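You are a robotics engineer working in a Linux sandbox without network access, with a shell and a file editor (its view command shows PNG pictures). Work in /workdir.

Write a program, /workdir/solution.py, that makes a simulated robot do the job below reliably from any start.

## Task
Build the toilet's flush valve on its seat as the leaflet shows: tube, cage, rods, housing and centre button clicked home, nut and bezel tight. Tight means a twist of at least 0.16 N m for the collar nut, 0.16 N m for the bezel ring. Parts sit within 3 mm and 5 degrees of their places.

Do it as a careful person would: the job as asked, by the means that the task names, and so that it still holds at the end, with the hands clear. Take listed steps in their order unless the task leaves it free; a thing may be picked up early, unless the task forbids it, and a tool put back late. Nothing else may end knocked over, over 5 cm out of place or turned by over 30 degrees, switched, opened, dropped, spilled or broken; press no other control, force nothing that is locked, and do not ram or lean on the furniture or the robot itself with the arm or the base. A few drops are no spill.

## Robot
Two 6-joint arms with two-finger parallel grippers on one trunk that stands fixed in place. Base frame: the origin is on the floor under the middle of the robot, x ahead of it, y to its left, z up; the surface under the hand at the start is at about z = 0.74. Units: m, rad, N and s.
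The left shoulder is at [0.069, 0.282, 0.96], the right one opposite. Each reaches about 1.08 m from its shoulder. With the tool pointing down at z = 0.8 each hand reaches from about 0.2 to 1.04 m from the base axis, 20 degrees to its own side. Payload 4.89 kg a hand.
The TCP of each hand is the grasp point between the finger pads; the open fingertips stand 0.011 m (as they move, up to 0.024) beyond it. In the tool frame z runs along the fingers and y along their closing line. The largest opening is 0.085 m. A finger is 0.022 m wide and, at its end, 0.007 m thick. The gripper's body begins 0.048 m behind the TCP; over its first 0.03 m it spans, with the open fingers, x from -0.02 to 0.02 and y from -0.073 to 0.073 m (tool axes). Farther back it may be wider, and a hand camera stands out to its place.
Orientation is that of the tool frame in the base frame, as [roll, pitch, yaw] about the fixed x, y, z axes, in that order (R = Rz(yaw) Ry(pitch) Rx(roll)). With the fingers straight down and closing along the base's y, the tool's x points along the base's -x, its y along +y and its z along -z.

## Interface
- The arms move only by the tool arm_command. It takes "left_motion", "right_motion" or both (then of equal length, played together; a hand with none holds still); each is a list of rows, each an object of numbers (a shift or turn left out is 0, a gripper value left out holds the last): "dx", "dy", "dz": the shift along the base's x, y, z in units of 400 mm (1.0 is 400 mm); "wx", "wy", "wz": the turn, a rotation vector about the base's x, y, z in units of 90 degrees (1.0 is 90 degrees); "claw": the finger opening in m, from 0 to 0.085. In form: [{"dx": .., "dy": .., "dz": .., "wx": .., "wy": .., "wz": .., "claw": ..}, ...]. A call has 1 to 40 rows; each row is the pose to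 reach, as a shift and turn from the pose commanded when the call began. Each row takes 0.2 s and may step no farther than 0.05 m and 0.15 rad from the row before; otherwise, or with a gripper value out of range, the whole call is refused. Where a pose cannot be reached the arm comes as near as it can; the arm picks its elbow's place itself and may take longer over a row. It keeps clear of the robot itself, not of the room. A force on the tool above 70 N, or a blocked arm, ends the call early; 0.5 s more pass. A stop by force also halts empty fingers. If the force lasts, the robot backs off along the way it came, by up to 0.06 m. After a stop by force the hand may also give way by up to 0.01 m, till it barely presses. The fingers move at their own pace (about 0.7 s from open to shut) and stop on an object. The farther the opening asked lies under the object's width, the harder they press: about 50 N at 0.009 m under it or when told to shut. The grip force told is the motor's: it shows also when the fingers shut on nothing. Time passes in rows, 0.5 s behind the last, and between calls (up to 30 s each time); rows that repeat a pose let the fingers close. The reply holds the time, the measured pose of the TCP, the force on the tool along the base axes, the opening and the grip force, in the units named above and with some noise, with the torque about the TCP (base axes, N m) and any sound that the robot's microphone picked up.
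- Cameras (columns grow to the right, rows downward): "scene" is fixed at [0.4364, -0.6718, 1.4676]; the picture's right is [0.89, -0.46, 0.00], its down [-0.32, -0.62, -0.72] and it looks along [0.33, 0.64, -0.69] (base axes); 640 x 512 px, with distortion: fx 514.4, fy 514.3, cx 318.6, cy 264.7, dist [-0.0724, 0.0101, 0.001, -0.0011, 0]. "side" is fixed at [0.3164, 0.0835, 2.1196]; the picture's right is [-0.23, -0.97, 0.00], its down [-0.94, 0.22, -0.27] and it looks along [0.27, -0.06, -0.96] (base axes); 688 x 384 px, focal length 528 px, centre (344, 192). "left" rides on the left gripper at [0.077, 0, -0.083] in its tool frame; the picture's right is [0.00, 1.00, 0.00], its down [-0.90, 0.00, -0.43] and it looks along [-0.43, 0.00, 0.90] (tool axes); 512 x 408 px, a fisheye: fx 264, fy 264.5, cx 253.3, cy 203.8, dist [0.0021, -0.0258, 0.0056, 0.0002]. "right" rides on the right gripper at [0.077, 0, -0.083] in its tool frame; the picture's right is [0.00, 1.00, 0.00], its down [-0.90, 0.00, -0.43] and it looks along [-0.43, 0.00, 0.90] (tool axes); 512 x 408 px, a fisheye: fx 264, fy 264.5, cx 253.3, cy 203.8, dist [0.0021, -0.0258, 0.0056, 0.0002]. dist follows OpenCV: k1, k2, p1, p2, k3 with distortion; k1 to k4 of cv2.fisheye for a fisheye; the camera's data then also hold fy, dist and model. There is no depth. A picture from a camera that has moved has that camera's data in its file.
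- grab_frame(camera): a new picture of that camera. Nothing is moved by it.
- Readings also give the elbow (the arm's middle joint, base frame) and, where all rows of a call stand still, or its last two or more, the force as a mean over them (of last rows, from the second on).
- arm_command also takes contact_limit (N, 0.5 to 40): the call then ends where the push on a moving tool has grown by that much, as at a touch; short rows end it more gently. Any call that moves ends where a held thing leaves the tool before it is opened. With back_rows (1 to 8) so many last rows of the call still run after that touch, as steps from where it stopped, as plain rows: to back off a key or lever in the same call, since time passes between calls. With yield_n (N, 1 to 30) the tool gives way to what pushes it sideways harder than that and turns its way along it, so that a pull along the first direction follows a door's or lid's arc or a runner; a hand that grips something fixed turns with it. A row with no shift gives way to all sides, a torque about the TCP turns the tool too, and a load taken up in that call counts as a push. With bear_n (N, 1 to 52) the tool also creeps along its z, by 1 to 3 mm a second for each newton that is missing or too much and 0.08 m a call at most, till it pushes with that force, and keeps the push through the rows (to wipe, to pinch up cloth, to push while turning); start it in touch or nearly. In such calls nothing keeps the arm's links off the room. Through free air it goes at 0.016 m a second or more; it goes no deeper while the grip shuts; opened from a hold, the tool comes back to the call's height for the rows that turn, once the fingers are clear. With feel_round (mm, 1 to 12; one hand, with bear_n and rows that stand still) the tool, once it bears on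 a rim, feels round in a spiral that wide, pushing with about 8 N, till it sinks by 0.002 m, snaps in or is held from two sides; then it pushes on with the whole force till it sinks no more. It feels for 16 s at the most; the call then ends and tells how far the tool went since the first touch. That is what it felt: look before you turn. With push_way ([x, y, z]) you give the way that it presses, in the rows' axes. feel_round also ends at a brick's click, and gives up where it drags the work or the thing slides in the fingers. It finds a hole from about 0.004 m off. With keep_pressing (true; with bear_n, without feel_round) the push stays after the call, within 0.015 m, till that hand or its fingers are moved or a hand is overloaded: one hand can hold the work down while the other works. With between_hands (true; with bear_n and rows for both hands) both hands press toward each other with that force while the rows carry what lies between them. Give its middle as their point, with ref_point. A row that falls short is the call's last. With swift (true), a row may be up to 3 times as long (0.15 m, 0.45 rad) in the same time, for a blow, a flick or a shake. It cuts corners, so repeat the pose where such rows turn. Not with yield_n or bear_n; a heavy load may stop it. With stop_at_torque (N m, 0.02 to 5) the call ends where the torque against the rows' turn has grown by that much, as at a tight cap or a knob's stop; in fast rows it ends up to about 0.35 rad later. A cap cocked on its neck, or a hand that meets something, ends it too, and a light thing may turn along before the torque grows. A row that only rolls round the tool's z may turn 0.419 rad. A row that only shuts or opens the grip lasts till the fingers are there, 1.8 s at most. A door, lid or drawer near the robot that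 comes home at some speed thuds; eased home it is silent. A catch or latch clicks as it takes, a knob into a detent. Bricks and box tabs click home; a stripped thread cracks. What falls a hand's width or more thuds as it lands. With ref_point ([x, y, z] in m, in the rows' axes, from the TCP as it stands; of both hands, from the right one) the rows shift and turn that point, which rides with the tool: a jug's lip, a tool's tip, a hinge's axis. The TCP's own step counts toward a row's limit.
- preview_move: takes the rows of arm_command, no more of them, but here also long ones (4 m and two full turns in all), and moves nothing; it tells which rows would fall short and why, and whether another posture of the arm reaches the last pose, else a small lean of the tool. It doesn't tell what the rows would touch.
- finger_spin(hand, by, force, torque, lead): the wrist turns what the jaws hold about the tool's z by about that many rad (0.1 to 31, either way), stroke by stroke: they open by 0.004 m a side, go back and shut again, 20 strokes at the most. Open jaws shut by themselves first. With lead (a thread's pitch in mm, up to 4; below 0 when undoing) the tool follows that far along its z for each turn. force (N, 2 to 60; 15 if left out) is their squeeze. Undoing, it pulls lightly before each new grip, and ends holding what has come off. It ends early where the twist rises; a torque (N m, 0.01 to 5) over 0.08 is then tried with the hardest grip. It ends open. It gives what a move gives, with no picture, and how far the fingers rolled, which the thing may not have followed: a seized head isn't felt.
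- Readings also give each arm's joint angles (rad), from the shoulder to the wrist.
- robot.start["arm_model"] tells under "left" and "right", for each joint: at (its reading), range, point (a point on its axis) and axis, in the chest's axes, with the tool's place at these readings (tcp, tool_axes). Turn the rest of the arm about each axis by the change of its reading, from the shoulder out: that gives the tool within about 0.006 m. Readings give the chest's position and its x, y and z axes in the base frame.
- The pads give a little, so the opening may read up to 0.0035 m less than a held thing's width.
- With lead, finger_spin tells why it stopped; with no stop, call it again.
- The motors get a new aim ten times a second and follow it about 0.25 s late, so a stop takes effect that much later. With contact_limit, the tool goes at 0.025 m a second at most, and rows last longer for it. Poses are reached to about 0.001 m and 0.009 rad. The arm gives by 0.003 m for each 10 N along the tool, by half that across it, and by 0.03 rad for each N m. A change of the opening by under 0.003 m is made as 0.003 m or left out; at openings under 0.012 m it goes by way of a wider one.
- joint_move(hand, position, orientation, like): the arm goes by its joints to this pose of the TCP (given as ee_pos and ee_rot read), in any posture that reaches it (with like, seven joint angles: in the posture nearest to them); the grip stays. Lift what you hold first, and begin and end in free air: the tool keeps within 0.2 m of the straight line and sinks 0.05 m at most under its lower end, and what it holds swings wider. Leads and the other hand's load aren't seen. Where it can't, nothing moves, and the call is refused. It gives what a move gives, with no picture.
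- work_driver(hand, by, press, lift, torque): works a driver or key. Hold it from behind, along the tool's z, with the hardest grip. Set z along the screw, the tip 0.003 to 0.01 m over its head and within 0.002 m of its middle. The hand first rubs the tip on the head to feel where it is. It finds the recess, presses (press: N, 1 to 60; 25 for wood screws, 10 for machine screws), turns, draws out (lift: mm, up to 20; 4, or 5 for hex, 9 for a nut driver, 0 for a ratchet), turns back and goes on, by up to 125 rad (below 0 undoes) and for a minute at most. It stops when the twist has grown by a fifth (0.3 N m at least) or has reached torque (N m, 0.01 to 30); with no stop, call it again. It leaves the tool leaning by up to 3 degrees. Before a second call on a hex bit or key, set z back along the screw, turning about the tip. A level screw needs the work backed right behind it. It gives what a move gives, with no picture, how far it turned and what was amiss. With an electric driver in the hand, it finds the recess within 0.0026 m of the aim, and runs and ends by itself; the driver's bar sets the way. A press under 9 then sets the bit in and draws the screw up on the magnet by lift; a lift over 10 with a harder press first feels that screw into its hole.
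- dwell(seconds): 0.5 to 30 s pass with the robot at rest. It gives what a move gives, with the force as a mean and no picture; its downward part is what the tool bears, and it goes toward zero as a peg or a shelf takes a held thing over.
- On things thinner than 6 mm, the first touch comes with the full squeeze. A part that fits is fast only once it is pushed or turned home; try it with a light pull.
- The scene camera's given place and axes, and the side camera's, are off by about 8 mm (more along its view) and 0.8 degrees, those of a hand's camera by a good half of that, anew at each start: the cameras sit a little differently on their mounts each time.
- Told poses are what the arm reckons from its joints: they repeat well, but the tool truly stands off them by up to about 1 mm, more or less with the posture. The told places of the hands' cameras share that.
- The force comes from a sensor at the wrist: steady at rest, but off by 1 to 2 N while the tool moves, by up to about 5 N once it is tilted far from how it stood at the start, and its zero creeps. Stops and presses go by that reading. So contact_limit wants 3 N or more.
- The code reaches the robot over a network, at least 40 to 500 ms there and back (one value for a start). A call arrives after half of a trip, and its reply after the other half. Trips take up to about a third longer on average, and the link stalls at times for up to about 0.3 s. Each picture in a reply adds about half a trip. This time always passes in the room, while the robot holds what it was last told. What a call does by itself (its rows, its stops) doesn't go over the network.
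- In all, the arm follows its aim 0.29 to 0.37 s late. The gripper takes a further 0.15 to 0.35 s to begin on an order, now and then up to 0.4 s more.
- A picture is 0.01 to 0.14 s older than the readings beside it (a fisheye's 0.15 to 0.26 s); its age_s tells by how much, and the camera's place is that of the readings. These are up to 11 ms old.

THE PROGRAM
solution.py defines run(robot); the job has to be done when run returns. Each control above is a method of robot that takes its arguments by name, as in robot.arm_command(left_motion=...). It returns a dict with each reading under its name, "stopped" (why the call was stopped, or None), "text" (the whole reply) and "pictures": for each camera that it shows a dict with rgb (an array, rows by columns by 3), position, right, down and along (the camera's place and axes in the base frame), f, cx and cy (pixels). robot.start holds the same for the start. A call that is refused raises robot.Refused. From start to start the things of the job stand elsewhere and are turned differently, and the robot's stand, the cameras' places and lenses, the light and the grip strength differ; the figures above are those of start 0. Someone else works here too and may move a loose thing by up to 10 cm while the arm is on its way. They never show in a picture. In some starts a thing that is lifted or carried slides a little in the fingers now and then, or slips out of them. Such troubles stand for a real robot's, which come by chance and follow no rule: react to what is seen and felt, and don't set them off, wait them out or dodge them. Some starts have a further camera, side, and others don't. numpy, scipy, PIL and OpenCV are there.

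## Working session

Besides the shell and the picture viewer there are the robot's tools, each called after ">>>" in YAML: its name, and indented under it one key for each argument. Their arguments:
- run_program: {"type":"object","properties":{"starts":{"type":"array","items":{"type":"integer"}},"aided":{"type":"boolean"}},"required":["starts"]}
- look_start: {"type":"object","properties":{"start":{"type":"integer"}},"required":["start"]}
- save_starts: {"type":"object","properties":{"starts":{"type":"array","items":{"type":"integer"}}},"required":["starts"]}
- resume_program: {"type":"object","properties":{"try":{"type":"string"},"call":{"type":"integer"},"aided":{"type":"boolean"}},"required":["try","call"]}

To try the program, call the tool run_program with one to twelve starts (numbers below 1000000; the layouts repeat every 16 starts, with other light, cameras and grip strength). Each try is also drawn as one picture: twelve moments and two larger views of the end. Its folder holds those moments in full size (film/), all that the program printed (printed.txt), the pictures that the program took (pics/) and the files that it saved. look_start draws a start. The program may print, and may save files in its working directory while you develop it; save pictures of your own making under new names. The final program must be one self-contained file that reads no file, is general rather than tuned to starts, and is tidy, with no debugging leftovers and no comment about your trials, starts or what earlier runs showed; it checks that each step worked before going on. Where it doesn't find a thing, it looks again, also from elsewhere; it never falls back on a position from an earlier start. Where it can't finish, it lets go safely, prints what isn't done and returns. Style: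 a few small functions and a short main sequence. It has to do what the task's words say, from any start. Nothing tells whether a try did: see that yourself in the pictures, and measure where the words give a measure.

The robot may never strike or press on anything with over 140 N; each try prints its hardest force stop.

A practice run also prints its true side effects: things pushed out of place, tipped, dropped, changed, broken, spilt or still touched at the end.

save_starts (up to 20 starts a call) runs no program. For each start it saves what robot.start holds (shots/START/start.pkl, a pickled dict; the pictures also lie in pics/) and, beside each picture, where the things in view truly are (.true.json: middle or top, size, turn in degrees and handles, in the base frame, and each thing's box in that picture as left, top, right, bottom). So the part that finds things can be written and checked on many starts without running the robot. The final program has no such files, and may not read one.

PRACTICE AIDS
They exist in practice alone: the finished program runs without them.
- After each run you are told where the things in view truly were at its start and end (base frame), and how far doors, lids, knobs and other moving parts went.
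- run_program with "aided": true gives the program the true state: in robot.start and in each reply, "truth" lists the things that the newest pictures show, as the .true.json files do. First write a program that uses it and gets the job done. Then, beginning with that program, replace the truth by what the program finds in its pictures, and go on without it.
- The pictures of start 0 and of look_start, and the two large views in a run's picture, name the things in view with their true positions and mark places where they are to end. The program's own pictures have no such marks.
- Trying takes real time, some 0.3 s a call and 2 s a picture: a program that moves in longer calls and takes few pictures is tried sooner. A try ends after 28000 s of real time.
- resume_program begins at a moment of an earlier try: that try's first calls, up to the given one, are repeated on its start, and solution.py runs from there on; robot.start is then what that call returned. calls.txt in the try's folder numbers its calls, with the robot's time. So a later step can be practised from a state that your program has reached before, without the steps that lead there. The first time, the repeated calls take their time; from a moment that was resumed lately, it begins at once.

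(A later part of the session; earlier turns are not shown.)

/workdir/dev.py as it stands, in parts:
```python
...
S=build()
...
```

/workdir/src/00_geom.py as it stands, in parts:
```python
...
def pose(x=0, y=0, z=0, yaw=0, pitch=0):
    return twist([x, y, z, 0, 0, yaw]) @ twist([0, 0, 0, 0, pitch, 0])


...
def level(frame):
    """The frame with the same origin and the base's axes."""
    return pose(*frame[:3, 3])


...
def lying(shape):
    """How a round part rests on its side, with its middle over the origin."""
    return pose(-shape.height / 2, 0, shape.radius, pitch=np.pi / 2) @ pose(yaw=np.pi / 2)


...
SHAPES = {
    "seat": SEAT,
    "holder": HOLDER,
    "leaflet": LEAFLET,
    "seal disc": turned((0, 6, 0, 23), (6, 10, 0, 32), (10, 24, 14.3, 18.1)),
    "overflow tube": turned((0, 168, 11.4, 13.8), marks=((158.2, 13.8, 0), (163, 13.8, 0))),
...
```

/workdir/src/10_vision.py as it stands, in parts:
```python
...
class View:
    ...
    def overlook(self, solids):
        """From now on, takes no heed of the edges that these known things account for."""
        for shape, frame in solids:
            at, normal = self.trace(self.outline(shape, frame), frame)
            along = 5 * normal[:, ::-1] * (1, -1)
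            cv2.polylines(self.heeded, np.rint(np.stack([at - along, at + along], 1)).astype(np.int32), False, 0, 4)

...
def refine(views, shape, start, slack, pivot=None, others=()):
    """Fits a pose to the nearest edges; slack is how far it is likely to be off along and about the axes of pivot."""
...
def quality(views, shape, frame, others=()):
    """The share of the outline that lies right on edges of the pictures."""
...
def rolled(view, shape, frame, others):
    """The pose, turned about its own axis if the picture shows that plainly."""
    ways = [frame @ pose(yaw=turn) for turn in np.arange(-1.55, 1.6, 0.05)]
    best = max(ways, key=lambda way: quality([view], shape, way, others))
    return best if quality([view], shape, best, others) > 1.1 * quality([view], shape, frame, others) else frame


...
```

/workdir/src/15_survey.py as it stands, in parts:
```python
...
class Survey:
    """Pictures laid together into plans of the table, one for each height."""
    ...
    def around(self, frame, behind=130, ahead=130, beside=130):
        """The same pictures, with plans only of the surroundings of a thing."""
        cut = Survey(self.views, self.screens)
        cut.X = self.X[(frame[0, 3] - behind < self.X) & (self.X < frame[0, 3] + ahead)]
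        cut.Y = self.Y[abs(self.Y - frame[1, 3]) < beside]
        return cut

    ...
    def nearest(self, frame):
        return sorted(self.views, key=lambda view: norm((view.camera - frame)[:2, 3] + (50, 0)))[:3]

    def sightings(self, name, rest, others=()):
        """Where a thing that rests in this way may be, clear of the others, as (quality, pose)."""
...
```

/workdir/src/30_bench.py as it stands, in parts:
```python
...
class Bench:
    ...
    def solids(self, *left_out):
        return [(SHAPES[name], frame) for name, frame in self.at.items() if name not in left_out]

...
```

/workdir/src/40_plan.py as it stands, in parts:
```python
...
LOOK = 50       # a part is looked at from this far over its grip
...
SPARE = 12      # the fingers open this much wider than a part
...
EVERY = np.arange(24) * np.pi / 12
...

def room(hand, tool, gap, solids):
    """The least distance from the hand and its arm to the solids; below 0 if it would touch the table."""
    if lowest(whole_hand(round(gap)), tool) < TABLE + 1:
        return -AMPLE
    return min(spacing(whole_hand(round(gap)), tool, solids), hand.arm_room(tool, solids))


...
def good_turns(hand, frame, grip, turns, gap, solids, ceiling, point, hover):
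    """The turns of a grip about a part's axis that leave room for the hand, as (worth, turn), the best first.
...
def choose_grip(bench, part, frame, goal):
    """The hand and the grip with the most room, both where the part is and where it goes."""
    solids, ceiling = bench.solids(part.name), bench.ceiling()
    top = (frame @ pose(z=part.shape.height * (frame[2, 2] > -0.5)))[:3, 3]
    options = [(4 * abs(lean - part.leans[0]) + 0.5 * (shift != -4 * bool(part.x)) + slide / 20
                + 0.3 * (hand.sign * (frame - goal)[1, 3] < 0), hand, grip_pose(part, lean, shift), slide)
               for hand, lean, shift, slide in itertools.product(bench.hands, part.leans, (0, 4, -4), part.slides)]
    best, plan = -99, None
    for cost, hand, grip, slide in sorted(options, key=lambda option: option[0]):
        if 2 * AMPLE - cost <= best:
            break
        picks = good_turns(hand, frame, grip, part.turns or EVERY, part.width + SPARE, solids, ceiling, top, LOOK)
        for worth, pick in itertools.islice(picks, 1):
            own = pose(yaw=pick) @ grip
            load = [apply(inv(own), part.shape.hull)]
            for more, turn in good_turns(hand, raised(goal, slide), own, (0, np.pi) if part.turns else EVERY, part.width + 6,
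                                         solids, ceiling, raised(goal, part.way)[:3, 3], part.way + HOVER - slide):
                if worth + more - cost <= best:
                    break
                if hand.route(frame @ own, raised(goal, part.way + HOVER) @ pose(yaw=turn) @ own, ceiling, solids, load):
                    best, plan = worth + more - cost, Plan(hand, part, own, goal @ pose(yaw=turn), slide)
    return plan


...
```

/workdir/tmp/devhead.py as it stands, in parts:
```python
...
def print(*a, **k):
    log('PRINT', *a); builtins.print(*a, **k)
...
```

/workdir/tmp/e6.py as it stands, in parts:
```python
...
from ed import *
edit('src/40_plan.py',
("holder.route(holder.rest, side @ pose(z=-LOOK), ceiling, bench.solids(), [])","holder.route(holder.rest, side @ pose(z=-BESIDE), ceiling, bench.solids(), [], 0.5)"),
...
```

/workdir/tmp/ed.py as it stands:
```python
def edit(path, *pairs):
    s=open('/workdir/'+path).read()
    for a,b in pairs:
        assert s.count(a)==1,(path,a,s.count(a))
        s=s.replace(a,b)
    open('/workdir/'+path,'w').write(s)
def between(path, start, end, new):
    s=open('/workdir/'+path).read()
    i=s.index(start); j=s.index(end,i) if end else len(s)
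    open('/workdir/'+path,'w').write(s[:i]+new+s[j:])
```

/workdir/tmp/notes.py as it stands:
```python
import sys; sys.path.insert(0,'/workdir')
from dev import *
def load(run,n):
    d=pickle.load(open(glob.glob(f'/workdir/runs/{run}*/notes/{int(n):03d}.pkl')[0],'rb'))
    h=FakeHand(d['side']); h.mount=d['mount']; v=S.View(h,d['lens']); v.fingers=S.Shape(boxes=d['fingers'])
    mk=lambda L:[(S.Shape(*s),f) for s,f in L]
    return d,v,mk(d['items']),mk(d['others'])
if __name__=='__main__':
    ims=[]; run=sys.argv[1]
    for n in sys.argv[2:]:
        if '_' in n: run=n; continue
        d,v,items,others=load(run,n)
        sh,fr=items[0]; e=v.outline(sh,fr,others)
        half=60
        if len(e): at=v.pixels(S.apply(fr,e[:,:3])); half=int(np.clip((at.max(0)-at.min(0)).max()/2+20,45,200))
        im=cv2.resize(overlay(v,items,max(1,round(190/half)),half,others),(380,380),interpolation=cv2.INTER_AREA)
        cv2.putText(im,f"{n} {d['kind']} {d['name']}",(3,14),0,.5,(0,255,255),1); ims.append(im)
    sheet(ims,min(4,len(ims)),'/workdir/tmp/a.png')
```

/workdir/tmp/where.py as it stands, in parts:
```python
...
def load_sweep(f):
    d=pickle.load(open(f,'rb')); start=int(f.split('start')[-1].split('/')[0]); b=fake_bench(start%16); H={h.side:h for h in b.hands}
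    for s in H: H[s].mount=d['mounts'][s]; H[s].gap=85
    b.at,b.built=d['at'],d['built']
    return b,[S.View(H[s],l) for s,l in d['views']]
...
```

>>> run_program:
  starts: [0,1,2,4,5,8]

```text
start 0: the program ran to its end; ended at 1847 s after 388 calls; force stops 0; side effects: dual cage on the floor; picture: runs/033_start0/film.png
truly, at the start (base frame, m): seal disc middle [0.607, 0.266, 0.752], turned -152.0 degrees; ring float middle [0.705, 0.381, 0.755], turned -63.0 degrees; stop collar middle [0.716, 0.216, 0.748], turned -1.0 degrees; small float middle [0.727, 0.297, 0.756], turned -145.0 degrees; slider weight middle [0.921, -0.013, 0.751], turned -13.0 degrees; top bridge middle [0.654, -0.363, 0.745], turned -90.0 degrees; ring button middle [0.699, -0.199, 0.754], turned -159.0 degrees; overflow tube middle [0.854, 0.23, 0.83], turned -118.0 degrees; valve cage middle [0.592, -0.041, 0.786], turned -168.0 degrees; guide rod middle [0.832, 0.188, 0.787], turned -118.0 degrees; guide rod middle [0.812, 0.151, 0.787], turned -118.0 degrees; collar nut middle [0.556, -0.288, 0.746], turned 149.0 degrees; button housing middle [0.906, -0.25, 0.756], turned 161.0 degrees; centre button middle [0.928, -0.168, 0.75], turned 60.0 degrees; bezel ring middle [0.849, -0.133, 0.747], turned 38.0 degrees
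truly, at the end (base frame, m): seal disc middle [0.719, -0.05, 0.796], turned 177.0 degrees; ring float middle [0.72, -0.049, 0.823], turned -48.0 degrees; stop collar middle [0.716, 0.216, 0.748], turned -1.0 degrees; small float middle [0.727, 0.297, 0.756], turned -145.0 degrees; slider weight middle [0.921, -0.013, 0.751], turned -13.0 degrees; top bridge middle [0.654, -0.363, 0.745], turned -90.0 degrees; ring button middle [0.699, -0.199, 0.754], turned -159.0 degrees; overflow tube middle [0.719, -0.05, 0.878], turned -150.0 degrees; valve cage middle [0.111, 0.745, 0.046], turned 93.0 degrees; guide rod middle [0.832, 0.188, 0.787], turned -118.0 degrees; guide rod middle [0.812, 0.151, 0.787], turned -118.0 degrees; collar nut middle [0.556, -0.288, 0.746], turned 149.0 degrees; button housing middle [0.906, -0.25, 0.756], turned 161.0 degrees; centre button middle [0.928, -0.168, 0.75], turned 60.0 degrees; bezel ring middle [0.849, -0.133, 0.747], turned 38.0 degrees
built seal disc
built overflow tube
built ring float
Trying again: the valve cage was dropped on purpose.
Trying again: the valve cage was not found.
Trying again: the valve cage was not found.
Trying again: the valve cage was not found.
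Trying again: the valve cage was not found.
Trying again: the valve cage was not found.
Trying again: the valve cage is not where it was.
Trying again: the valve cage was not found.
Stopped the valve cage was not found

start 1: the program ran to its end; ended at 2115 s after 425 calls; force stops 0; side effects: dual cage on the floor; picture: runs/033_start1/film.png
truly, at the start (base frame, m): seal disc middle [0.469, 0.324, 0.752], turned 92.0 degrees; ring float middle [0.659, 0.191, 0.755], turned -168.0 degrees; stop collar middle [0.85, 0.345, 0.748], turned 127.0 degrees; small float middle [0.673, 0.292, 0.756], turned 114.0 degrees; slider weight middle [0.488, 0.445, 0.751], turned -157.0 degrees; top bridge middle [0.502, -0.018, 0.745], turned 137.0 degrees; ring button middle [0.422, -0.248, 0.754], turned 174.0 degrees; overflow tube middle [0.582, 0.476, 0.83], turned -74.0 degrees; valve cage middle [0.569, 0.296, 0.786], turned -89.0 degrees; guide rod middle [0.595, 0.43, 0.787], turned -74.0 degrees; guide rod middle [0.607, 0.39, 0.787], turned -74.0 degrees; collar nut middle [0.45, 0.206, 0.746], turned -108.0 degrees; button housing middle [0.663, 0.093, 0.756], turned 82.0 degrees; centre button middle [0.4, -0.041, 0.75], turned -23.0 degrees; bezel ring middle [0.571, -0.124, 0.747], turned -161.0 degrees; parts holder middle [0.593, 0.436, 0.751], turned -74.0 degrees
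truly, at the end (base frame, m): seal disc middle [0.57, 0.1, 0.796], turned 75.0 degrees; ring float middle [0.57, 0.1, 0.823], turned 133.0 degrees; stop collar middle [0.85, 0.345, 0.748], turned 127.0 degrees; small float middle [0.673, 0.292, 0.756], turned 114.0 degrees; slider weight middle [0.488, 0.445, 0.751], turned -157.0 degrees; top bridge middle [0.502, -0.018, 0.745], turned 137.0 degrees; ring button middle [0.422, -0.248, 0.754], turned 174.0 degrees; overflow tube middle [0.57, 0.1, 0.878], turned -105.0 degrees; valve cage middle [-1.042, 0.782, 0.041], turned 128.0 degrees; guide rod middle [0.595, 0.43, 0.787], turned -74.0 degrees; guide rod middle [0.607, 0.39, 0.787], turned -74.0 degrees; collar nut middle [0.45, 0.206, 0.746], turned -108.0 degrees; button housing middle [0.663, 0.093, 0.756], turned 82.0 degrees; centre button middle [0.4, -0.041, 0.75], turned -23.0 degrees; bezel ring middle [0.571, -0.124, 0.747], turned -161.0 degrees; parts holder middle [0.593, 0.436, 0.751], turned -74.0 degrees
built seal disc
built overflow tube
built ring float
Trying again: the valve cage was dropped on purpose.
Trying again: the valve cage was not found.
Trying again: the valve cage was not found.
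Trying again: the valve cage was not found.
Trying again: the valve cage was not found.
Trying again: the valve cage was not found.
Trying again: the valve cage was not found.
Trying again: the valve cage was not found.
Stopped the valve cage was not found

start 2: the program ran to its end; ended at 2165 s after 426 calls; force stops 0; side effects: dual cage on the floor; picture: runs/033_start2/film.png
truly, at the start (base frame, m): seal disc middle [0.527, 0.156, 0.752], turned -96.0 degrees; ring float middle [0.504, 0.047, 0.755], turned 36.0 degrees; stop collar middle [0.531, 0.281, 0.748], turned 165.0 degrees; small float middle [0.748, 0.289, 0.756], turned -94.0 degrees; slider weight middle [0.461, 0.293, 0.751], turned 76.0 degrees; top bridge middle [0.481, -0.163, 0.745], turned 65.0 degrees; ring button middle [0.586, -0.221, 0.754], turned 97.0 degrees; overflow tube middle [0.629, 0.316, 0.83], turned -96.0 degrees; valve cage middle [0.529, 0.406, 0.786], turned 5.0 degrees; guide rod middle [0.624, 0.268, 0.787], turned -96.0 degrees; guide rod middle [0.62, 0.226, 0.787], turned -96.0 degrees; collar nut middle [0.692, -0.191, 0.746], turned 117.0 degrees; button housing middle [0.746, -0.341, 0.756], turned -17.0 degrees; centre button middle [0.723, -0.024, 0.75], turned -51.0 degrees; bezel ring middle [0.736, 0.091, 0.747], turned -86.0 degrees; parts holder middle [0.624, 0.274, 0.751], turned -96.0 degrees
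truly, at the end (base frame, m): seal disc middle [0.619, 0.0, 0.796], turned -112.0 degrees; ring float middle [0.619, 0.0, 0.823], turned -129.0 degrees; stop collar middle [0.531, 0.281, 0.748], turned 165.0 degrees; small float middle [0.748, 0.289, 0.756], turned -94.0 degrees; slider weight middle [0.461, 0.293, 0.751], turned 76.0 degrees; top bridge middle [0.481, -0.163, 0.745], turned 65.0 degrees; ring button middle [0.586, -0.221, 0.754], turned 97.0 degrees; overflow tube middle [0.619, 0.0, 0.878], turned -135.0 degrees; valve cage middle [0.318, 1.294, 0.041], turned -37.0 degrees; guide rod middle [0.624, 0.268, 0.787], turned -96.0 degrees; guide rod middle [0.62, 0.226, 0.787], turned -96.0 degrees; collar nut middle [0.692, -0.191, 0.746], turned 117.0 degrees; button housing middle [0.746, -0.341, 0.756], turned -17.0 degrees; centre button middle [0.723, -0.024, 0.75], turned -51.0 degrees; bezel ring middle [0.736, 0.091, 0.747], turned -86.0 degrees; parts holder middle [0.624, 0.274, 0.751], turned -96.0 degrees
built seal disc
built overflow tube
built ring float
Trying again: the valve cage was dropped on purpose.
Trying again: the valve cage was not found.
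Trying again: the valve cage was not found.
Trying again: the valve cage was not found.
Trying again: the valve cage was not found.
Trying again: the valve cage was not found.
Trying again: the valve cage was not found.
Trying again: the valve cage was not found.
Stopped the valve cage was not found

start 4: the program ran to its end; ended at 2100 s after 440 calls; force stops 0; side effects: dual cage on the floor; picture: runs/033_start4/film.png
truly, at the start (base frame, m): seal disc middle [0.787, 0.125, 0.752], turned 27.0 degrees; ring float middle [0.475, 0.111, 0.755], turned 146.0 degrees; stop collar middle [0.808, 0.391, 0.748], turned 38.0 degrees; small float middle [0.807, 0.271, 0.756], turned 175.0 degrees; slider weight middle [0.505, 0.372, 0.751], turned -139.0 degrees; top bridge middle [0.798, -0.066, 0.745], turned -175.0 degrees; ring button middle [0.483, -0.125, 0.754], turned -109.0 degrees; overflow tube middle [0.618, 0.386, 0.83], turned -61.0 degrees; valve cage middle [0.492, 0.238, 0.786], turned -2.0 degrees; guide rod middle [0.642, 0.344, 0.787], turned -61.0 degrees; guide rod middle [0.662, 0.308, 0.787], turned -61.0 degrees; collar nut middle [0.724, -0.311, 0.746], turned -117.0 degrees; button housing middle [0.556, -0.173, 0.756], turned 96.0 degrees; centre button middle [0.506, -0.041, 0.75], turned 79.0 degrees; bezel ring middle [0.723, -0.171, 0.747], turned 113.0 degrees; parts holder middle [0.639, 0.35, 0.751], turned -61.0 degrees
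truly, at the end (base frame, m): seal disc middle [0.619, 0.05, 0.796], turned 28.0 degrees; ring float middle [0.62, 0.051, 0.823], turned -99.0 degrees; stop collar middle [0.808, 0.391, 0.748], turned 38.0 degrees; small float middle [0.807, 0.271, 0.756], turned 175.0 degrees; slider weight middle [0.505, 0.372, 0.751], turned -139.0 degrees; top bridge middle [0.798, -0.066, 0.745], turned -175.0 degrees; ring button middle [0.483, -0.125, 0.754], turned -109.0 degrees; overflow tube middle [0.619, 0.05, 0.878], turned -89.0 degrees; valve cage middle [0.543, 1.033, 0.041], turned -153.0 degrees; guide rod middle [0.642, 0.344, 0.787], turned -61.0 degrees; guide rod middle [0.662, 0.308, 0.787], turned -61.0 degrees; collar nut middle [0.724, -0.311, 0.746], turned -117.0 degrees; button housing middle [0.556, -0.173, 0.756], turned 96.0 degrees; centre button middle [0.506, -0.041, 0.75], turned 79.0 degrees; bezel ring middle [0.723, -0.171, 0.747], turned 113.0 degrees; parts holder middle [0.639, 0.35, 0.751], turned -61.0 degrees
built seal disc
built overflow tube
built ring float
Trying again: the valve cage was dropped on purpose.
Trying again: the valve cage was not found.
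Trying again: the valve cage was not found.
Trying again: the valve cage was not found.
Trying again: the valve cage was not found.
Trying again: the valve cage was not found.
Trying again: the valve cage was not found.
Trying again: the valve cage was not found.
Stopped the valve cage was not found

start 5: the program ran to its end; ended at 2016 s after 437 calls; force stops 0; side effects: none; picture: runs/033_start5/film.png
truly, at the start (base frame, m): seal disc middle [0.46, 0.277, 0.752], turned -14.0 degrees; ring float middle [0.843, 0.241, 0.755], turned -4.0 degrees; stop collar middle [0.693, 0.356, 0.748], turned -153.0 degrees; small float middle [0.453, 0.116, 0.756], turned -83.0 degrees; slider weight middle [0.601, 0.344, 0.751], turned 103.0 degrees; top bridge middle [0.584, -0.265, 0.745], turned 133.0 degrees; ring button middle [0.489, -0.373, 0.754], turned 18.0 degrees; overflow tube middle [0.625, 0.26, 0.83], turned -89.0 degrees; valve cage middle [0.768, -0.041, 0.786], turned 118.0 degrees; guide rod middle [0.627, 0.212, 0.787], turned -89.0 degrees; guide rod middle [0.628, 0.17, 0.787], turned -89.0 degrees; collar nut middle [0.525, 0.098, 0.746], turned -23.0 degrees; button housing middle [0.644, -0.385, 0.756], turned 173.0 degrees; centre button middle [0.685, -0.171, 0.75], turned -141.0 degrees; bezel ring middle [0.491, -0.075, 0.747], turned 92.0 degrees; parts holder middle [0.626, 0.218, 0.751], turned -89.0 degrees
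truly, at the end (base frame, m): seal disc middle [0.62, -0.05, 0.796], turned -45.0 degrees; ring float middle [0.619, -0.05, 0.823], turned -24.0 degrees; stop collar middle [0.693, 0.356, 0.748], turned -153.0 degrees; small float middle [0.453, 0.116, 0.756], turned -83.0 degrees; slider weight middle [0.601, 0.344, 0.751], turned 103.0 degrees; top bridge middle [0.584, -0.265, 0.745], turned 133.0 degrees; ring button middle [0.489, -0.373, 0.754], turned 18.0 degrees; overflow tube middle [0.62, -0.05, 0.878], turned -120.0 degrees; valve cage middle [0.459, 0.28, 0.781], turned 93.0 degrees; guide rod middle [0.627, 0.212, 0.787], turned -89.0 degrees; guide rod middle [0.628, 0.17, 0.787], turned -89.0 degrees; collar nut middle [0.525, 0.098, 0.746], turned -23.0 degrees; button housing middle [0.644, -0.385, 0.756], turned 173.0 degrees; centre button middle [0.685, -0.171, 0.75], turned -141.0 degrees; bezel ring middle [0.491, -0.075, 0.747], turned 92.0 degrees
built seal disc
built overflow tube
built ring float
Trying again: the valve cage was dropped on purpose.
Trying again: something is in the way of the valve cage.
Trying again: the valve cage is not where it was.
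Trying again: the valve cage was not found.
Trying again: the valve cage is not where it was.
Trying again: the valve cage was not found.
Trying again: the valve cage is not where it was.
Trying again: the valve cage was not found.
Stopped the valve cage was not found

start 8: the program ran to its end; ended at 1345 s after 348 calls; force stops 0; side effects: none; picture: runs/033_start8/film.png
truly, at the start (base frame, m): seal disc middle [0.398, 0.092, 0.752], turned -160.0 degrees; ring float middle [0.412, 0.527, 0.755], turned 48.0 degrees; stop collar middle [0.49, 0.503, 0.748], turned -151.0 degrees; small float middle [0.451, 0.365, 0.756], turned -64.0 degrees; slider weight middle [0.341, 0.267, 0.751], turned -152.0 degrees; top bridge middle [0.55, -0.342, 0.745], turned 75.0 degrees; ring button middle [0.406, -0.09, 0.754], turned -154.0 degrees; overflow tube middle [0.706, 0.247, 0.83], turned -109.0 degrees; valve cage middle [0.424, 0.247, 0.786], turned -91.0 degrees; guide rod middle [0.69, 0.202, 0.787], turned -109.0 degrees; guide rod middle [0.676, 0.162, 0.787], turned -109.0 degrees; collar nut middle [0.71, 0.06, 0.746], turned -64.0 degrees; button housing middle [0.503, -0.169, 0.756], turned 80.0 degrees; centre button middle [0.387, -0.203, 0.75], turned 113.0 degrees; bezel ring middle [0.663, -0.068, 0.747], turned -13.0 degrees; parts holder middle [0.692, 0.207, 0.751], turned -109.0 degrees
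truly, at the end (base frame, m): seal disc middle [0.52, 0.051, 0.796], turned -160.0 degrees; ring float middle [0.52, 0.051, 0.823], turned -27.0 degrees; stop collar middle [0.49, 0.503, 0.748], turned -151.0 degrees; small float middle [0.451, 0.365, 0.756], turned -64.0 degrees; slider weight middle [0.338, 0.271, 0.751], turned -154.0 degrees; top bridge middle [0.55, -0.342, 0.745], turned 75.0 degrees; ring button middle [0.406, -0.09, 0.754], turned -154.0 degrees; overflow tube middle [0.52, 0.051, 0.878], turned -143.0 degrees; valve cage middle [0.52, 0.05, 0.829], turned 90.0 degrees; guide rod middle [0.698, 0.202, 0.788], turned -97.0 degrees; guide rod middle [0.679, 0.162, 0.787], turned -105.0 degrees; collar nut middle [0.71, 0.06, 0.746], turned -64.0 degrees; button housing middle [0.52, 0.051, 0.966], turned 80.0 degrees; centre button middle [0.387, -0.203, 0.75], turned 113.0 degrees; bezel ring middle [0.663, -0.068, 0.747], turned -13.0 degrees
built seal disc
built overflow tube
built ring float
Trying again: the valve cage was dropped on purpose.
Trying again: the valve cage was dropped on purpose.
Trying again: the valve cage is not where it was.
built valve cage
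Trying again: the button housing was dropped on purpose.
built button housing
```

```bash
cd /workdir && cp tmp/final_032.py solution.py
for s in 5 8; do echo "== $s"; sed -n '/before valve cage/,$p' runs/033_start$s/log.txt | grep -v CHECKPOINT | sed 's/array//g' | cut -c1-200 | head -44; done; grep -h DROP runs/033_*/log.txt
```

```text
== 5
[100] valve cage left lean 0.62 slide 0 to overflow tube
[102] #19 spot valve cage fit=0.48 moved=[0.97 0.71 0.06]
[105] DROP valve cage at [746. -41. 980.]
[106]   >> heard: thud
[106] PRINT Trying again: the valve cage was dropped on purpose.
[131] gone set()
[131] stray valve cage [(0.43, -1, ([707., 135., 832.])), (0.2, -1, ([712., 134., 816.])), (0.17, -1, ([697., 132., 820.])), (0.16, -1, ([703., 136., 819.]))]
[131] valve cage left lean 2.17 slide 0 to [ -1.     0.     0.   505.35 277.02 780.6 ]
[134] #20 spot valve cage fit=0.36 moved=[1.44 1.13 0.02]
[141] #21 held valve cage fit=[0.41 0.45] moved=[ 0.85 -0.27 -1.4 ] tilt=[-1. 10.  1.]
[143] set down [-0.18 -0.27  2.25]
[145] valve cage left lean 0.85 slide 0 to [  0.     0.     1.   459.35 277.02 740.  ]
[148] #22 spot valve cage fit=0.26 moved=[-2.04  2.52  0.05]
[148] valve cage left lean 0.97 slide 0 to [  0.     0.     1.   459.35 277.02 740.  ]
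[150] #23 spot valve cage fit=0.26 moved=[ 0.28 -0.3   0.05]
[151] PRINT Trying again: something is in the way of the valve cage.
[176] gone set()
[176] stray valve cage [(0.18, 0, ([504., 281., 781.])), (0.16, 0, ([433., 279., 781.])), (0.15, 0, ([466., 251., 781.])), (0.14, -1, ([435., 285., 816.]))]
[183] stray valve cage [(0.15, 0, ([433., 278., 781.])), (0.12, 0, ([503., 282., 781.])), (0.1, 0, ([473., 281., 781.])), (0.08, -1, ([490., 274., 821.]))]
[190] stray valve cage [(0.19, 0, ([472., 279., 781.])), (0.13, 0, ([434., 279., 781.])), (0.11, -1, ([633., 194., 844.])), (0.11, -1, ([437., 272., 819.]))]
[197] stray valve cage [(0.06, 0, ([ 662., -142.,  815.])), (0.06, 0, ([655.,   6., 815.])), (0.06, -1, ([663.,  12., 853.])), (0.05, 0, ([626.,  52., 815.]))]
[197] valve cage left lean 0.97 slide 0 to [  0.     0.     1.   459.35 277.02 740.  ]
[199] #24 spot valve cage fit=0.1 moved=[2.27 2.57 0.  ]
[199] PRINT Trying again: the valve cage is not where it was.
[224] gone set()
[224] stray valve cage [(0.15, 0, ([503., 280., 781.])), (0.14, 0, ([432., 279., 781.])), (0.13, -1, ([436., 280., 816.])), (0.12, 0, ([ 568., -111.,  815.]))]
[231] stray valve cage [(0.15, 0, ([433., 280., 781.])), (0.11, 0, ([503., 282., 781.])), (0.08, -1, ([474., 244., 820.])), (0.07, -1, ([492., 275., 818.]))]
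[238] stray valve cage [(0.16, 0, ([434., 279., 781.])), (0.13, 0, ([503., 281., 781.])), (0.12, -1, ([633., 195., 842.])), (0.11, 0, ([472., 281., 781.]))]
[245] stray valve cage [(0.1, -1, ([463.,  -3., 820.])), (0.09, -1, ([464., -37., 822.])), (0.08, -1, ([ 463., -116.,  819.])), (0.07, 0, ([717.,  37., 781.]))]
[245] PRINT Trying again: the valve cage was not found.
[271] gone set()
[271] stray valve cage [(0.17, 0, ([503., 281., 781.])), (0.16, 0, ([433., 279., 781.])), (0.13, 0, ([449., 222., 781.])), (0.12, -1, ([481., 290., 816.]))]
[278] stray valve cage [(0.16, 0, ([433., 280., 781.])), (0.11, 0, ([503., 282., 781.])), (0.09, -1, ([449., 263., 820.])), (0.09, -1, ([490., 274., 819.]))]
[285] stray valve cage [(0.13, -1, ([633., 197., 843.])), (0.13, 0, ([433., 280., 781.])), (0.13, 0, ([472., 281., 781.])), (0.12, 0, ([503., 281., 781.]))]
[292] stray valve cage [(0.09, -1, ([662.,  11., 853.])), (0.07, 0, ([624.,  51., 815.])), (0.07, 1, ([619., -50., 962.])), (0.06, 1, ([619., -50., 959.]))]
[292] valve cage left lean 0.97 slide 0 to [  0.     0.     1.   459.35 277.02 740.  ]
[295] #25 spot valve cage fit=0.15 moved=[-3.13 -2.28 -0.  ]
[295] PRINT Trying again: the valve cage is not where it was.
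[321] gone set()
[321] stray valve cage [(0.17, 0, ([467., 250., 781.])), (0.16, 0, ([504., 282., 781.])), (0.12, -1, ([435., 285., 817.])), (0.11, -1, ([465., 265., 816.]))]
[328] stray valve cage [(0.11, 0, ([489., 284., 781.])), (0.11, 0, ([503., 282., 781.])), (0.08, -1, ([489., 276., 820.])), (0.08, 0, ([433., 280., 781.]))]
[335] stray valve cage [(0.07, 0, ([ 661., -142.,  815.])), (0.05, -1, ([661.,  12., 853.])), (0.04, 1, ([619., -50., 953.])), (0.04, 0, ([626.,  53., 815.]))]
[341] stray valve cage [(0.14, 0, ([503., 281., 781.])), (0.13, -1, ([436., 279., 820.])), (0.1, -1, ([488., 281., 817.])), (0.08, -1, ([581., 197., 841.]))]
[341] PRINT Trying again: the valve cage was not found.
== 8
[97] valve cage left lean 0.62 slide 0 to overflow tube
[99] #19 spot valve cage fit=0.48 moved=[ 0.9  -1.32  0.04]
[102] DROP valve cage at [424. 246. 934.]
[103]   >> heard: thud
[103] PRINT Trying again: the valve cage was dropped on purpose.
[128] gone {'slider weight'}
[128] stray valve cage [(0.45, 1, ([391., 218., 740.])), (0.15, -1, ([374., 211., 818.])), (0.12, -1, ([379., 211., 819.])), (0.11, -1, ([388., 217., 832.]))]
[128] valve cage right lean 0.62 slide 0 to overflow tube
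[130] #20 spot valve cage fit=0.46 moved=[-0.16 -0.05  0.05]
[133] DROP valve cage at [481. 101. 980.]
[134]   >> right hand out of reach, approached as far as the arm can: row 9 (row 9: the arm would meet the other arm; short by 0.015 m and 0.0 rad)
[134] PRINT Trying again: the valve cage was dropped on purpose.
[135]   >> heard: thud
[160] gone set()
[160] stray valve cage [(0.39, -1, ([562., 240., 832.])), (0.17, -1, ([554., 242., 820.])), (0.15, -1, ([566., 241., 817.])), (0.13, -1, ([568., 244., 819.]))]
[167] stray valve cage [(0.37, -1, ([562., 240., 832.])), (0.14, 0, ([525., 261., 781.])), (0.13, -1, ([559., 238., 820.])), (0.11, -1, ([549., 252., 819.]))]
[174] stray valve cage [(0.39, -1, ([562., 240., 832.])), (0.13, -1, ([558., 241., 820.])), (0.12, -1, ([552., 241., 820.])), (0.11, -1, ([552., 251., 819.]))]
[181] stray valve cage [(0.12, 0, ([317., -99., 781.])), (0.08, 0, ([320., -28., 781.])), (0.05, 0, ([472., -11., 815.])), (0.05, 1, ([520.,  50., 961.]))]
[181] valve cage left lean 2.17 slide 0 to [ -1.     0.     0.   643.47 375.31 780.6 ]
[184] #21 spot valve cage fit=0.42 moved=[1.68 0.17 0.06]
[190] #22 held valve cage fit=[0.48 0.49] moved=[ 0.38 -0.45 -0.65] tilt=[ 0. -6. -0.]
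[192] set down [-0.25  0.51  1.16]
[194] valve cage left lean 0.97 slide 0 to [  0.     0.     1.   597.47 375.31 740.  ]
[197] #23 spot valve cage fit=0.34 moved=[-2.01 -7.1   0.08]
[197] PRINT Trying again: the valve cage is not where it was.
[222] gone set()
[222] stray valve cage [(0.25, 0, ([642., 369., 781.])), (0.19, 0, ([605., 408., 781.])), (0.17, 0, ([571., 367., 781.])), (0.12, 0, ([629., 369., 781.]))]
[229] stray valve cage [(0.22, 0, ([642., 370., 781.])), (0.13, 0, ([571., 366., 781.])), (0.09, -1, ([607., 352., 818.])), (0.08, -1, ([629., 361., 819.]))]
[236] stray valve cage [(0.25, 0, ([642., 369., 781.])), (0.18, 0, ([572., 367., 781.])), (0.11, 0, ([611., 333., 781.])), (0.09, 0, ([629., 365., 781.]))]
[243] stray valve cage [(0.12, 0, ([320., -88., 781.])), (0.07, 0, ([320.,  -2., 781.])), (0.07, 0, ([320., -16., 781.])), (0.04, -1, ([340.,  60., 819.]))]
[243] valve cage left lean 0.97 slide 0 to [  0.     0.     1.   597.47 375.31 740.  ]
[246] #24 spot valve cage fit=0.41 moved=[-0.4   0.03  0.09]
[252] #25 held valve cage fit=[0.43 0.43] moved=[-0.26  0.15 -0.18] tilt=[-3. -4.  2.]
[254] set down [-0.73  0.34  1.54]
[256] valve cage left lean 0.62 slide 0 to overflow tube
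[258] #26 spot valve cage fit=0.59 moved=[-0.37  1.26  0.03]
[263] #27 held valve cage fit=[0.57 0.56] moved=[ 1.84 -0.23 -0.9 ] tilt=[ 26.   6. -38.]
[263] #28 mate overflow tube fit=0.65 moved=[ 0.24  0.88 -0.  ] tilt=[1. 2. 0.]
[265] #29 held valve cage fit=[0.58 0.59] moved=[-0.1   0.11 -0.03] tilt=[-0. -1. -1.]
[265] #30 mate overflow tube fit=0.69 moved=[ 0.26  1.01 -0.  ] tilt=[ 1.  1. -0.]
[269] down [ 0.49 -0.09  3.7 ] [-0.5  0.9  0.4]
[270]   >> heard: snap
[270] press 22 [ 0.26 -0.27  2.35] [-4.1 -2.2 -1.1] -1
[273] #31 check valve cage fit=0.37 moved=[0.62 0.42 2.24]
[103] DROP valve cage at [600. -48. 980.]
[101] DROP valve cage at [569. 295. 975.]
[105] DROP valve cage at [529. 406. 974.]
[115] DROP valve cage at [576. 115. 980.]
[105] DROP valve cage at [746. -41. 980.]
[102] DROP valve cage at [424. 246. 934.]
[133] DROP valve cage at [481. 101. 980.]
[279] DROP button housing at [ 501. -168.  933.]
```

```bash
cd /workdir && python tmp/notes.py 033_start5 20 22 23 24 25 033_start8 23 24 25 && grep -A14 "^=== 151 " runs/033_start5/replies.txt | cut -c1-250 | grep -v -E "^right|joint|elbow"
```

```text
=== 151 arm_command {'contact_limit': 6}
clock: 498.8
left_ee_pos: [0.4606, 0.277, 0.7915]
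left_ee_rot: [2.859, 0.578, 3.021]
left_force: [0.1, 0.3, 0.9]
left_wrist_torque: [-0.08, 0.04, -0.09]
left_finger_gap: 0.0853
left_grip_force: 0.1
```

View /workdir/tmp/a.png

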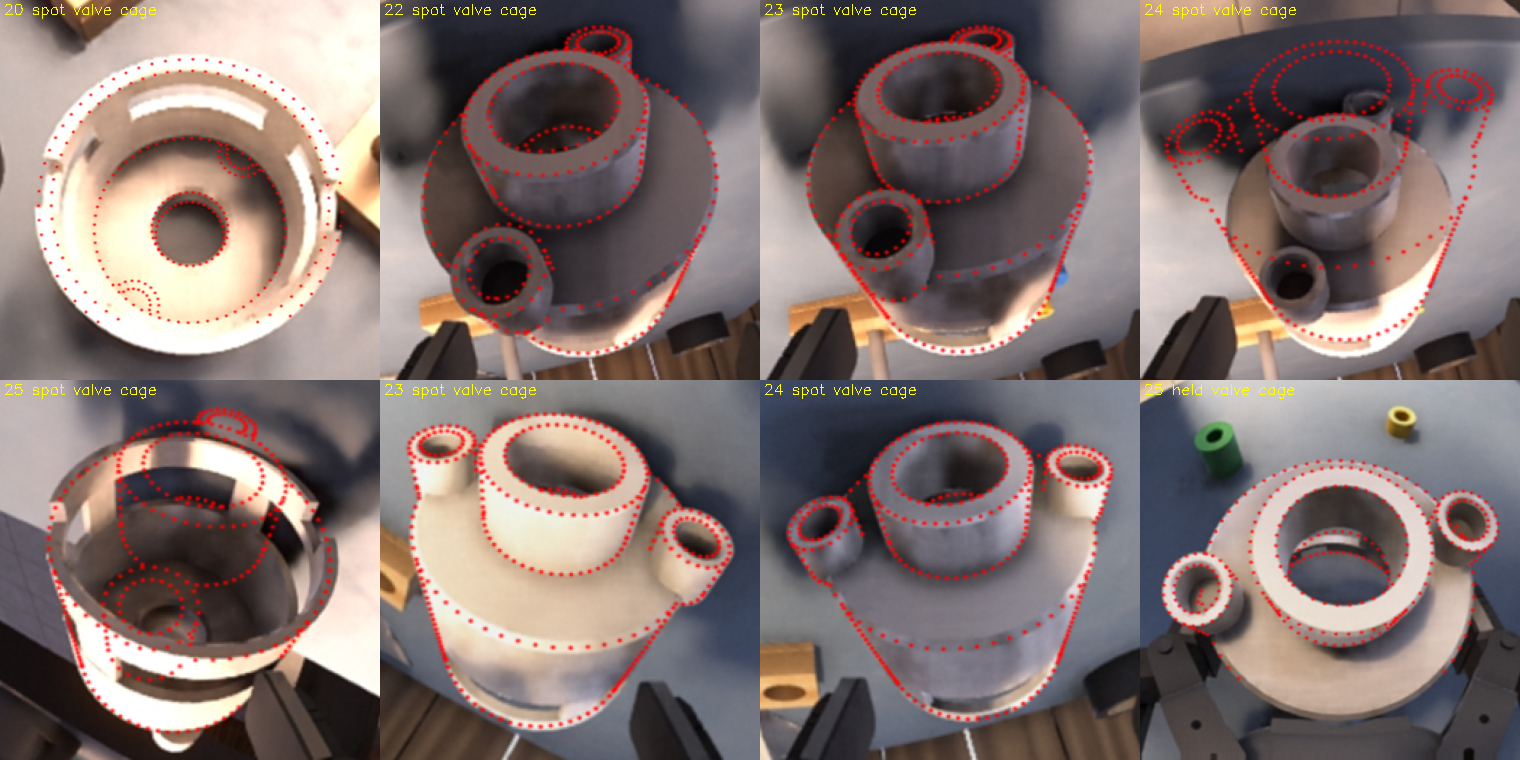

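```bash
cd /workdir && python - <<'E'
import sys; sys.path.insert(0,'tmp')
from ed import *
edit('src/40_plan.py',
("""        picks = good_turns(hand, frame, grip, part.turns or EVERY, part.width + SPARE, solids, ceiling, top, LOOK)
""","""        turns = [turn for turn in part.turns or EVERY if passes(part, frame @ pose(yaw=turn) @ grip)]
        picks = good_turns(hand, frame, grip, turns, part.width + SPARE, solids, ceiling, top, LOOK)
"""),
("""def room(hand,""",'''def passes(part, tool):
    """Whether the open fingers come down on either side of the part."""
    return min(part.width + SPARE, 85) * norm(tool[:2, 1]) > part.width + 2


def room(hand,'''))
E
cat tmp/where.py | head -30; ls runs/033_start5/*.pkl | tr '\n' ' '
cat > tmp/c5.py <<'E'
import sys; sys.path.insert(0,'/workdir'); sys.path.insert(0,'/workdir/tmp')
from where import *
np.set_printoptions(suppress=True,precision=2,linewidth=200)
sh=S.SHAPES['valve cage']
for f in sys.argv[1:]:
    b,views=load_sweep('/workdir/runs/'+f); b.at.pop('valve cage',None); t=time.time(); others=b.solids()
    for v in views: v.overlook(b.solids('leaflet'))
    sv=S.Survey(views,[(S.SHAPES[o],b.at[o]) for o in b.built]).around(b.at['seat'],*S.TABLE_TOP)
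    r=sv.sightings('valve cage',S.lying(sh),others); out=[]
    for q,fr in r:
        vs=sv.nearest(fr); g=S.rolled(vs[0],sh,fr,others); g2=S.refine(vs,sh,g,(2,2,2,.02,.02,.05),S.level(g),others)
        out.append('%.2f>%.2f>%.2f %s'%(q,S.quality(vs,sh,g,others),S.quality(vs,sh,g2,others),np.round(fr[:2,3])))
    print(f,round(time.time()-t),*out,flush=True)
E
(python tmp/c5.py 033_start5/sweep_176.pkl 033_start5/close_183.pkl 033_start5/close_190.pkl > tmp/o1.txt 2>&1 &); python tmp/c5.py 033_start5/sweep_224.pkl 033_start8/sweep_222.pkl 033_start8/close_229.pkl; sleep 5; cat tmp/o1.txt
```

```text
import sys; sys.path.insert(0,'/workdir')
from dev import *
def load_sweep(f):
    d=pickle.load(open(f,'rb')); start=int(f.split('start')[-1].split('/')[0]); b=fake_bench(start%16); H={h.side:h for h in b.hands}
    for s in H: H[s].mount=d['mounts'][s]; H[s].gap=85
    b.at,b.built=d['at'],d['built']
    return b,[S.View(H[s],l) for s,l in d['views']]
def crop(views,p,half=45,k=0):
    v=sorted(views,key=lambda v:np.linalg.norm(v.camera[:2,3]-p[:2]+(50,0)))[k]; c=v.pixels(np.array([p],float))[0]
    return cv2.resize(cv2.getRectSubPix(v.rgb.astype(np.uint8)[...,::-1].copy(),(2*half,2*half),tuple(map(float,c))),(380,380),interpolation=cv2.INTER_CUBIC)
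if __name__=='__main__':
    ims=[]
    for s,call,p,h in ((33,450,(420,-231,762),40),(36,None,(868,58,761),70),(44,None,(699,132,794),90),(41,224,(713,-190,746),90)):
        fs=sorted(glob.glob(f'runs/030_start{s}/sweep_*.pkl'),key=lambda f:int(f.split('_')[-1][:-4]))
        f=fs[-1] if call is None else f'runs/030_start{s}/sweep_{call}.pkl'
        b,views=load_sweep(f); ims+=[crop(views,np.array(p),h,k) for k in (0,1)]
    sheet(ims,4,'tmp/a.png')
runs/033_start5/close_183.pkl runs/033_start5/close_190.pkl runs/033_start5/close_197.pkl runs/033_start5/close_231.pkl runs/033_start5/close_238.pkl runs/033_start5/close_245.pkl runs/033_start5/close_278.pkl runs/033_start5/close_285.pkl runs/033_start5/close_292.pkl runs/033_start5/close_328.pkl runs/033_start5/close_335.pkl runs/033_start5/close_341.pkl runs/033_start5/close_373.pkl runs/033_start5/close_380.pkl runs/033_start5/close_387.pkl runs/033_start5/close_422.pkl runs/033_start5/close_429.pkl runs/033_start5/close_436.pkl runs/033_start5/state_100.pkl runs/033_start5/state_106.pkl runs/033_start5/state_131.pkl runs/033_start5/state_151.pkl runs/033_start5/state_197.pkl runs/033_start5/state_199.pkl runs/033_start5/state_245.pkl runs/033_start5/state_292.pkl runs/033_start5/state_295.pkl runs/033_start5/state_341.pkl runs/033_start5/state_387.pkl runs/033_start5/state_389.pkl runs/033_start5/state_436.pkl runs/033_start5/state_51.pkl runs/033_start5/state_66.pkl runs/033_start5/state_84.pkl runs/033_start5/sweep_131.pkl runs/033_start5/sweep_176.pkl runs/033_start5/sweep_224.pkl runs/033_start5/sweep_271.pkl runs/033_start5/sweep_321.pkl runs/033_start5/sweep_366.pkl runs/033_start5/sweep_415.pkl 033_start5/sweep_224.pkl 57 0.25>0.28>0.32 [503. 280.] 0.13>0.13>0.16 [473. 280.] 0.14>0.18>0.21 [432. 279.] 0.19>0.19>0.21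 [490. 280.] 0.09>0.15>0.18 [471. 248.]
033_start8/sweep_222.pkl 55 0.41>0.41>0.47 [642. 369.] 0.17>0.23>0.25 [571. 367.] 0.12>0.13>0.17 [629. 369.] 0.19>0.20>0.23 [605. 408.] 0.12>0.13>0.14 [615. 338.]
033_start8/close_229.pkl 26 0.36>0.36>0.45 [642. 370.] 0.08>0.08>0.09 [629. 372.] 0.13>0.13>0.23 [571. 366.] 0.07>0.07>0.08 [611. 391.] 0.07>0.07>0.08 [562. 359.]
033_start5/sweep_176.pkl 57 0.29>0.39>0.46 [504. 281.] 0.16>0.20>0.26 [433. 279.] 0.20>0.24>0.26 [491. 281.] 0.15>0.19>0.18 [466. 251.] 0.11>0.16>0.15 [450. 250.]
033_start5/close_183.pkl 19 0.21>0.30>0.39 [503. 282.] 0.13>0.14>0.18 [489. 281.] 0.15>0.17>0.25 [433. 278.] 0.10>0.15>0.18 [473. 281.] 0.05>0.06>0.08 [502. 257.]
033_start5/close_190.pkl 20 0.16>0.22>0.33 [503. 281.] 0.09>0.09>0.13 [489. 279.] 0.19>0.21>0.24 [472. 279.] 0.13>0.16>0.22 [434. 279.] 0.09>0.06>0.10 [403. 263.]
```

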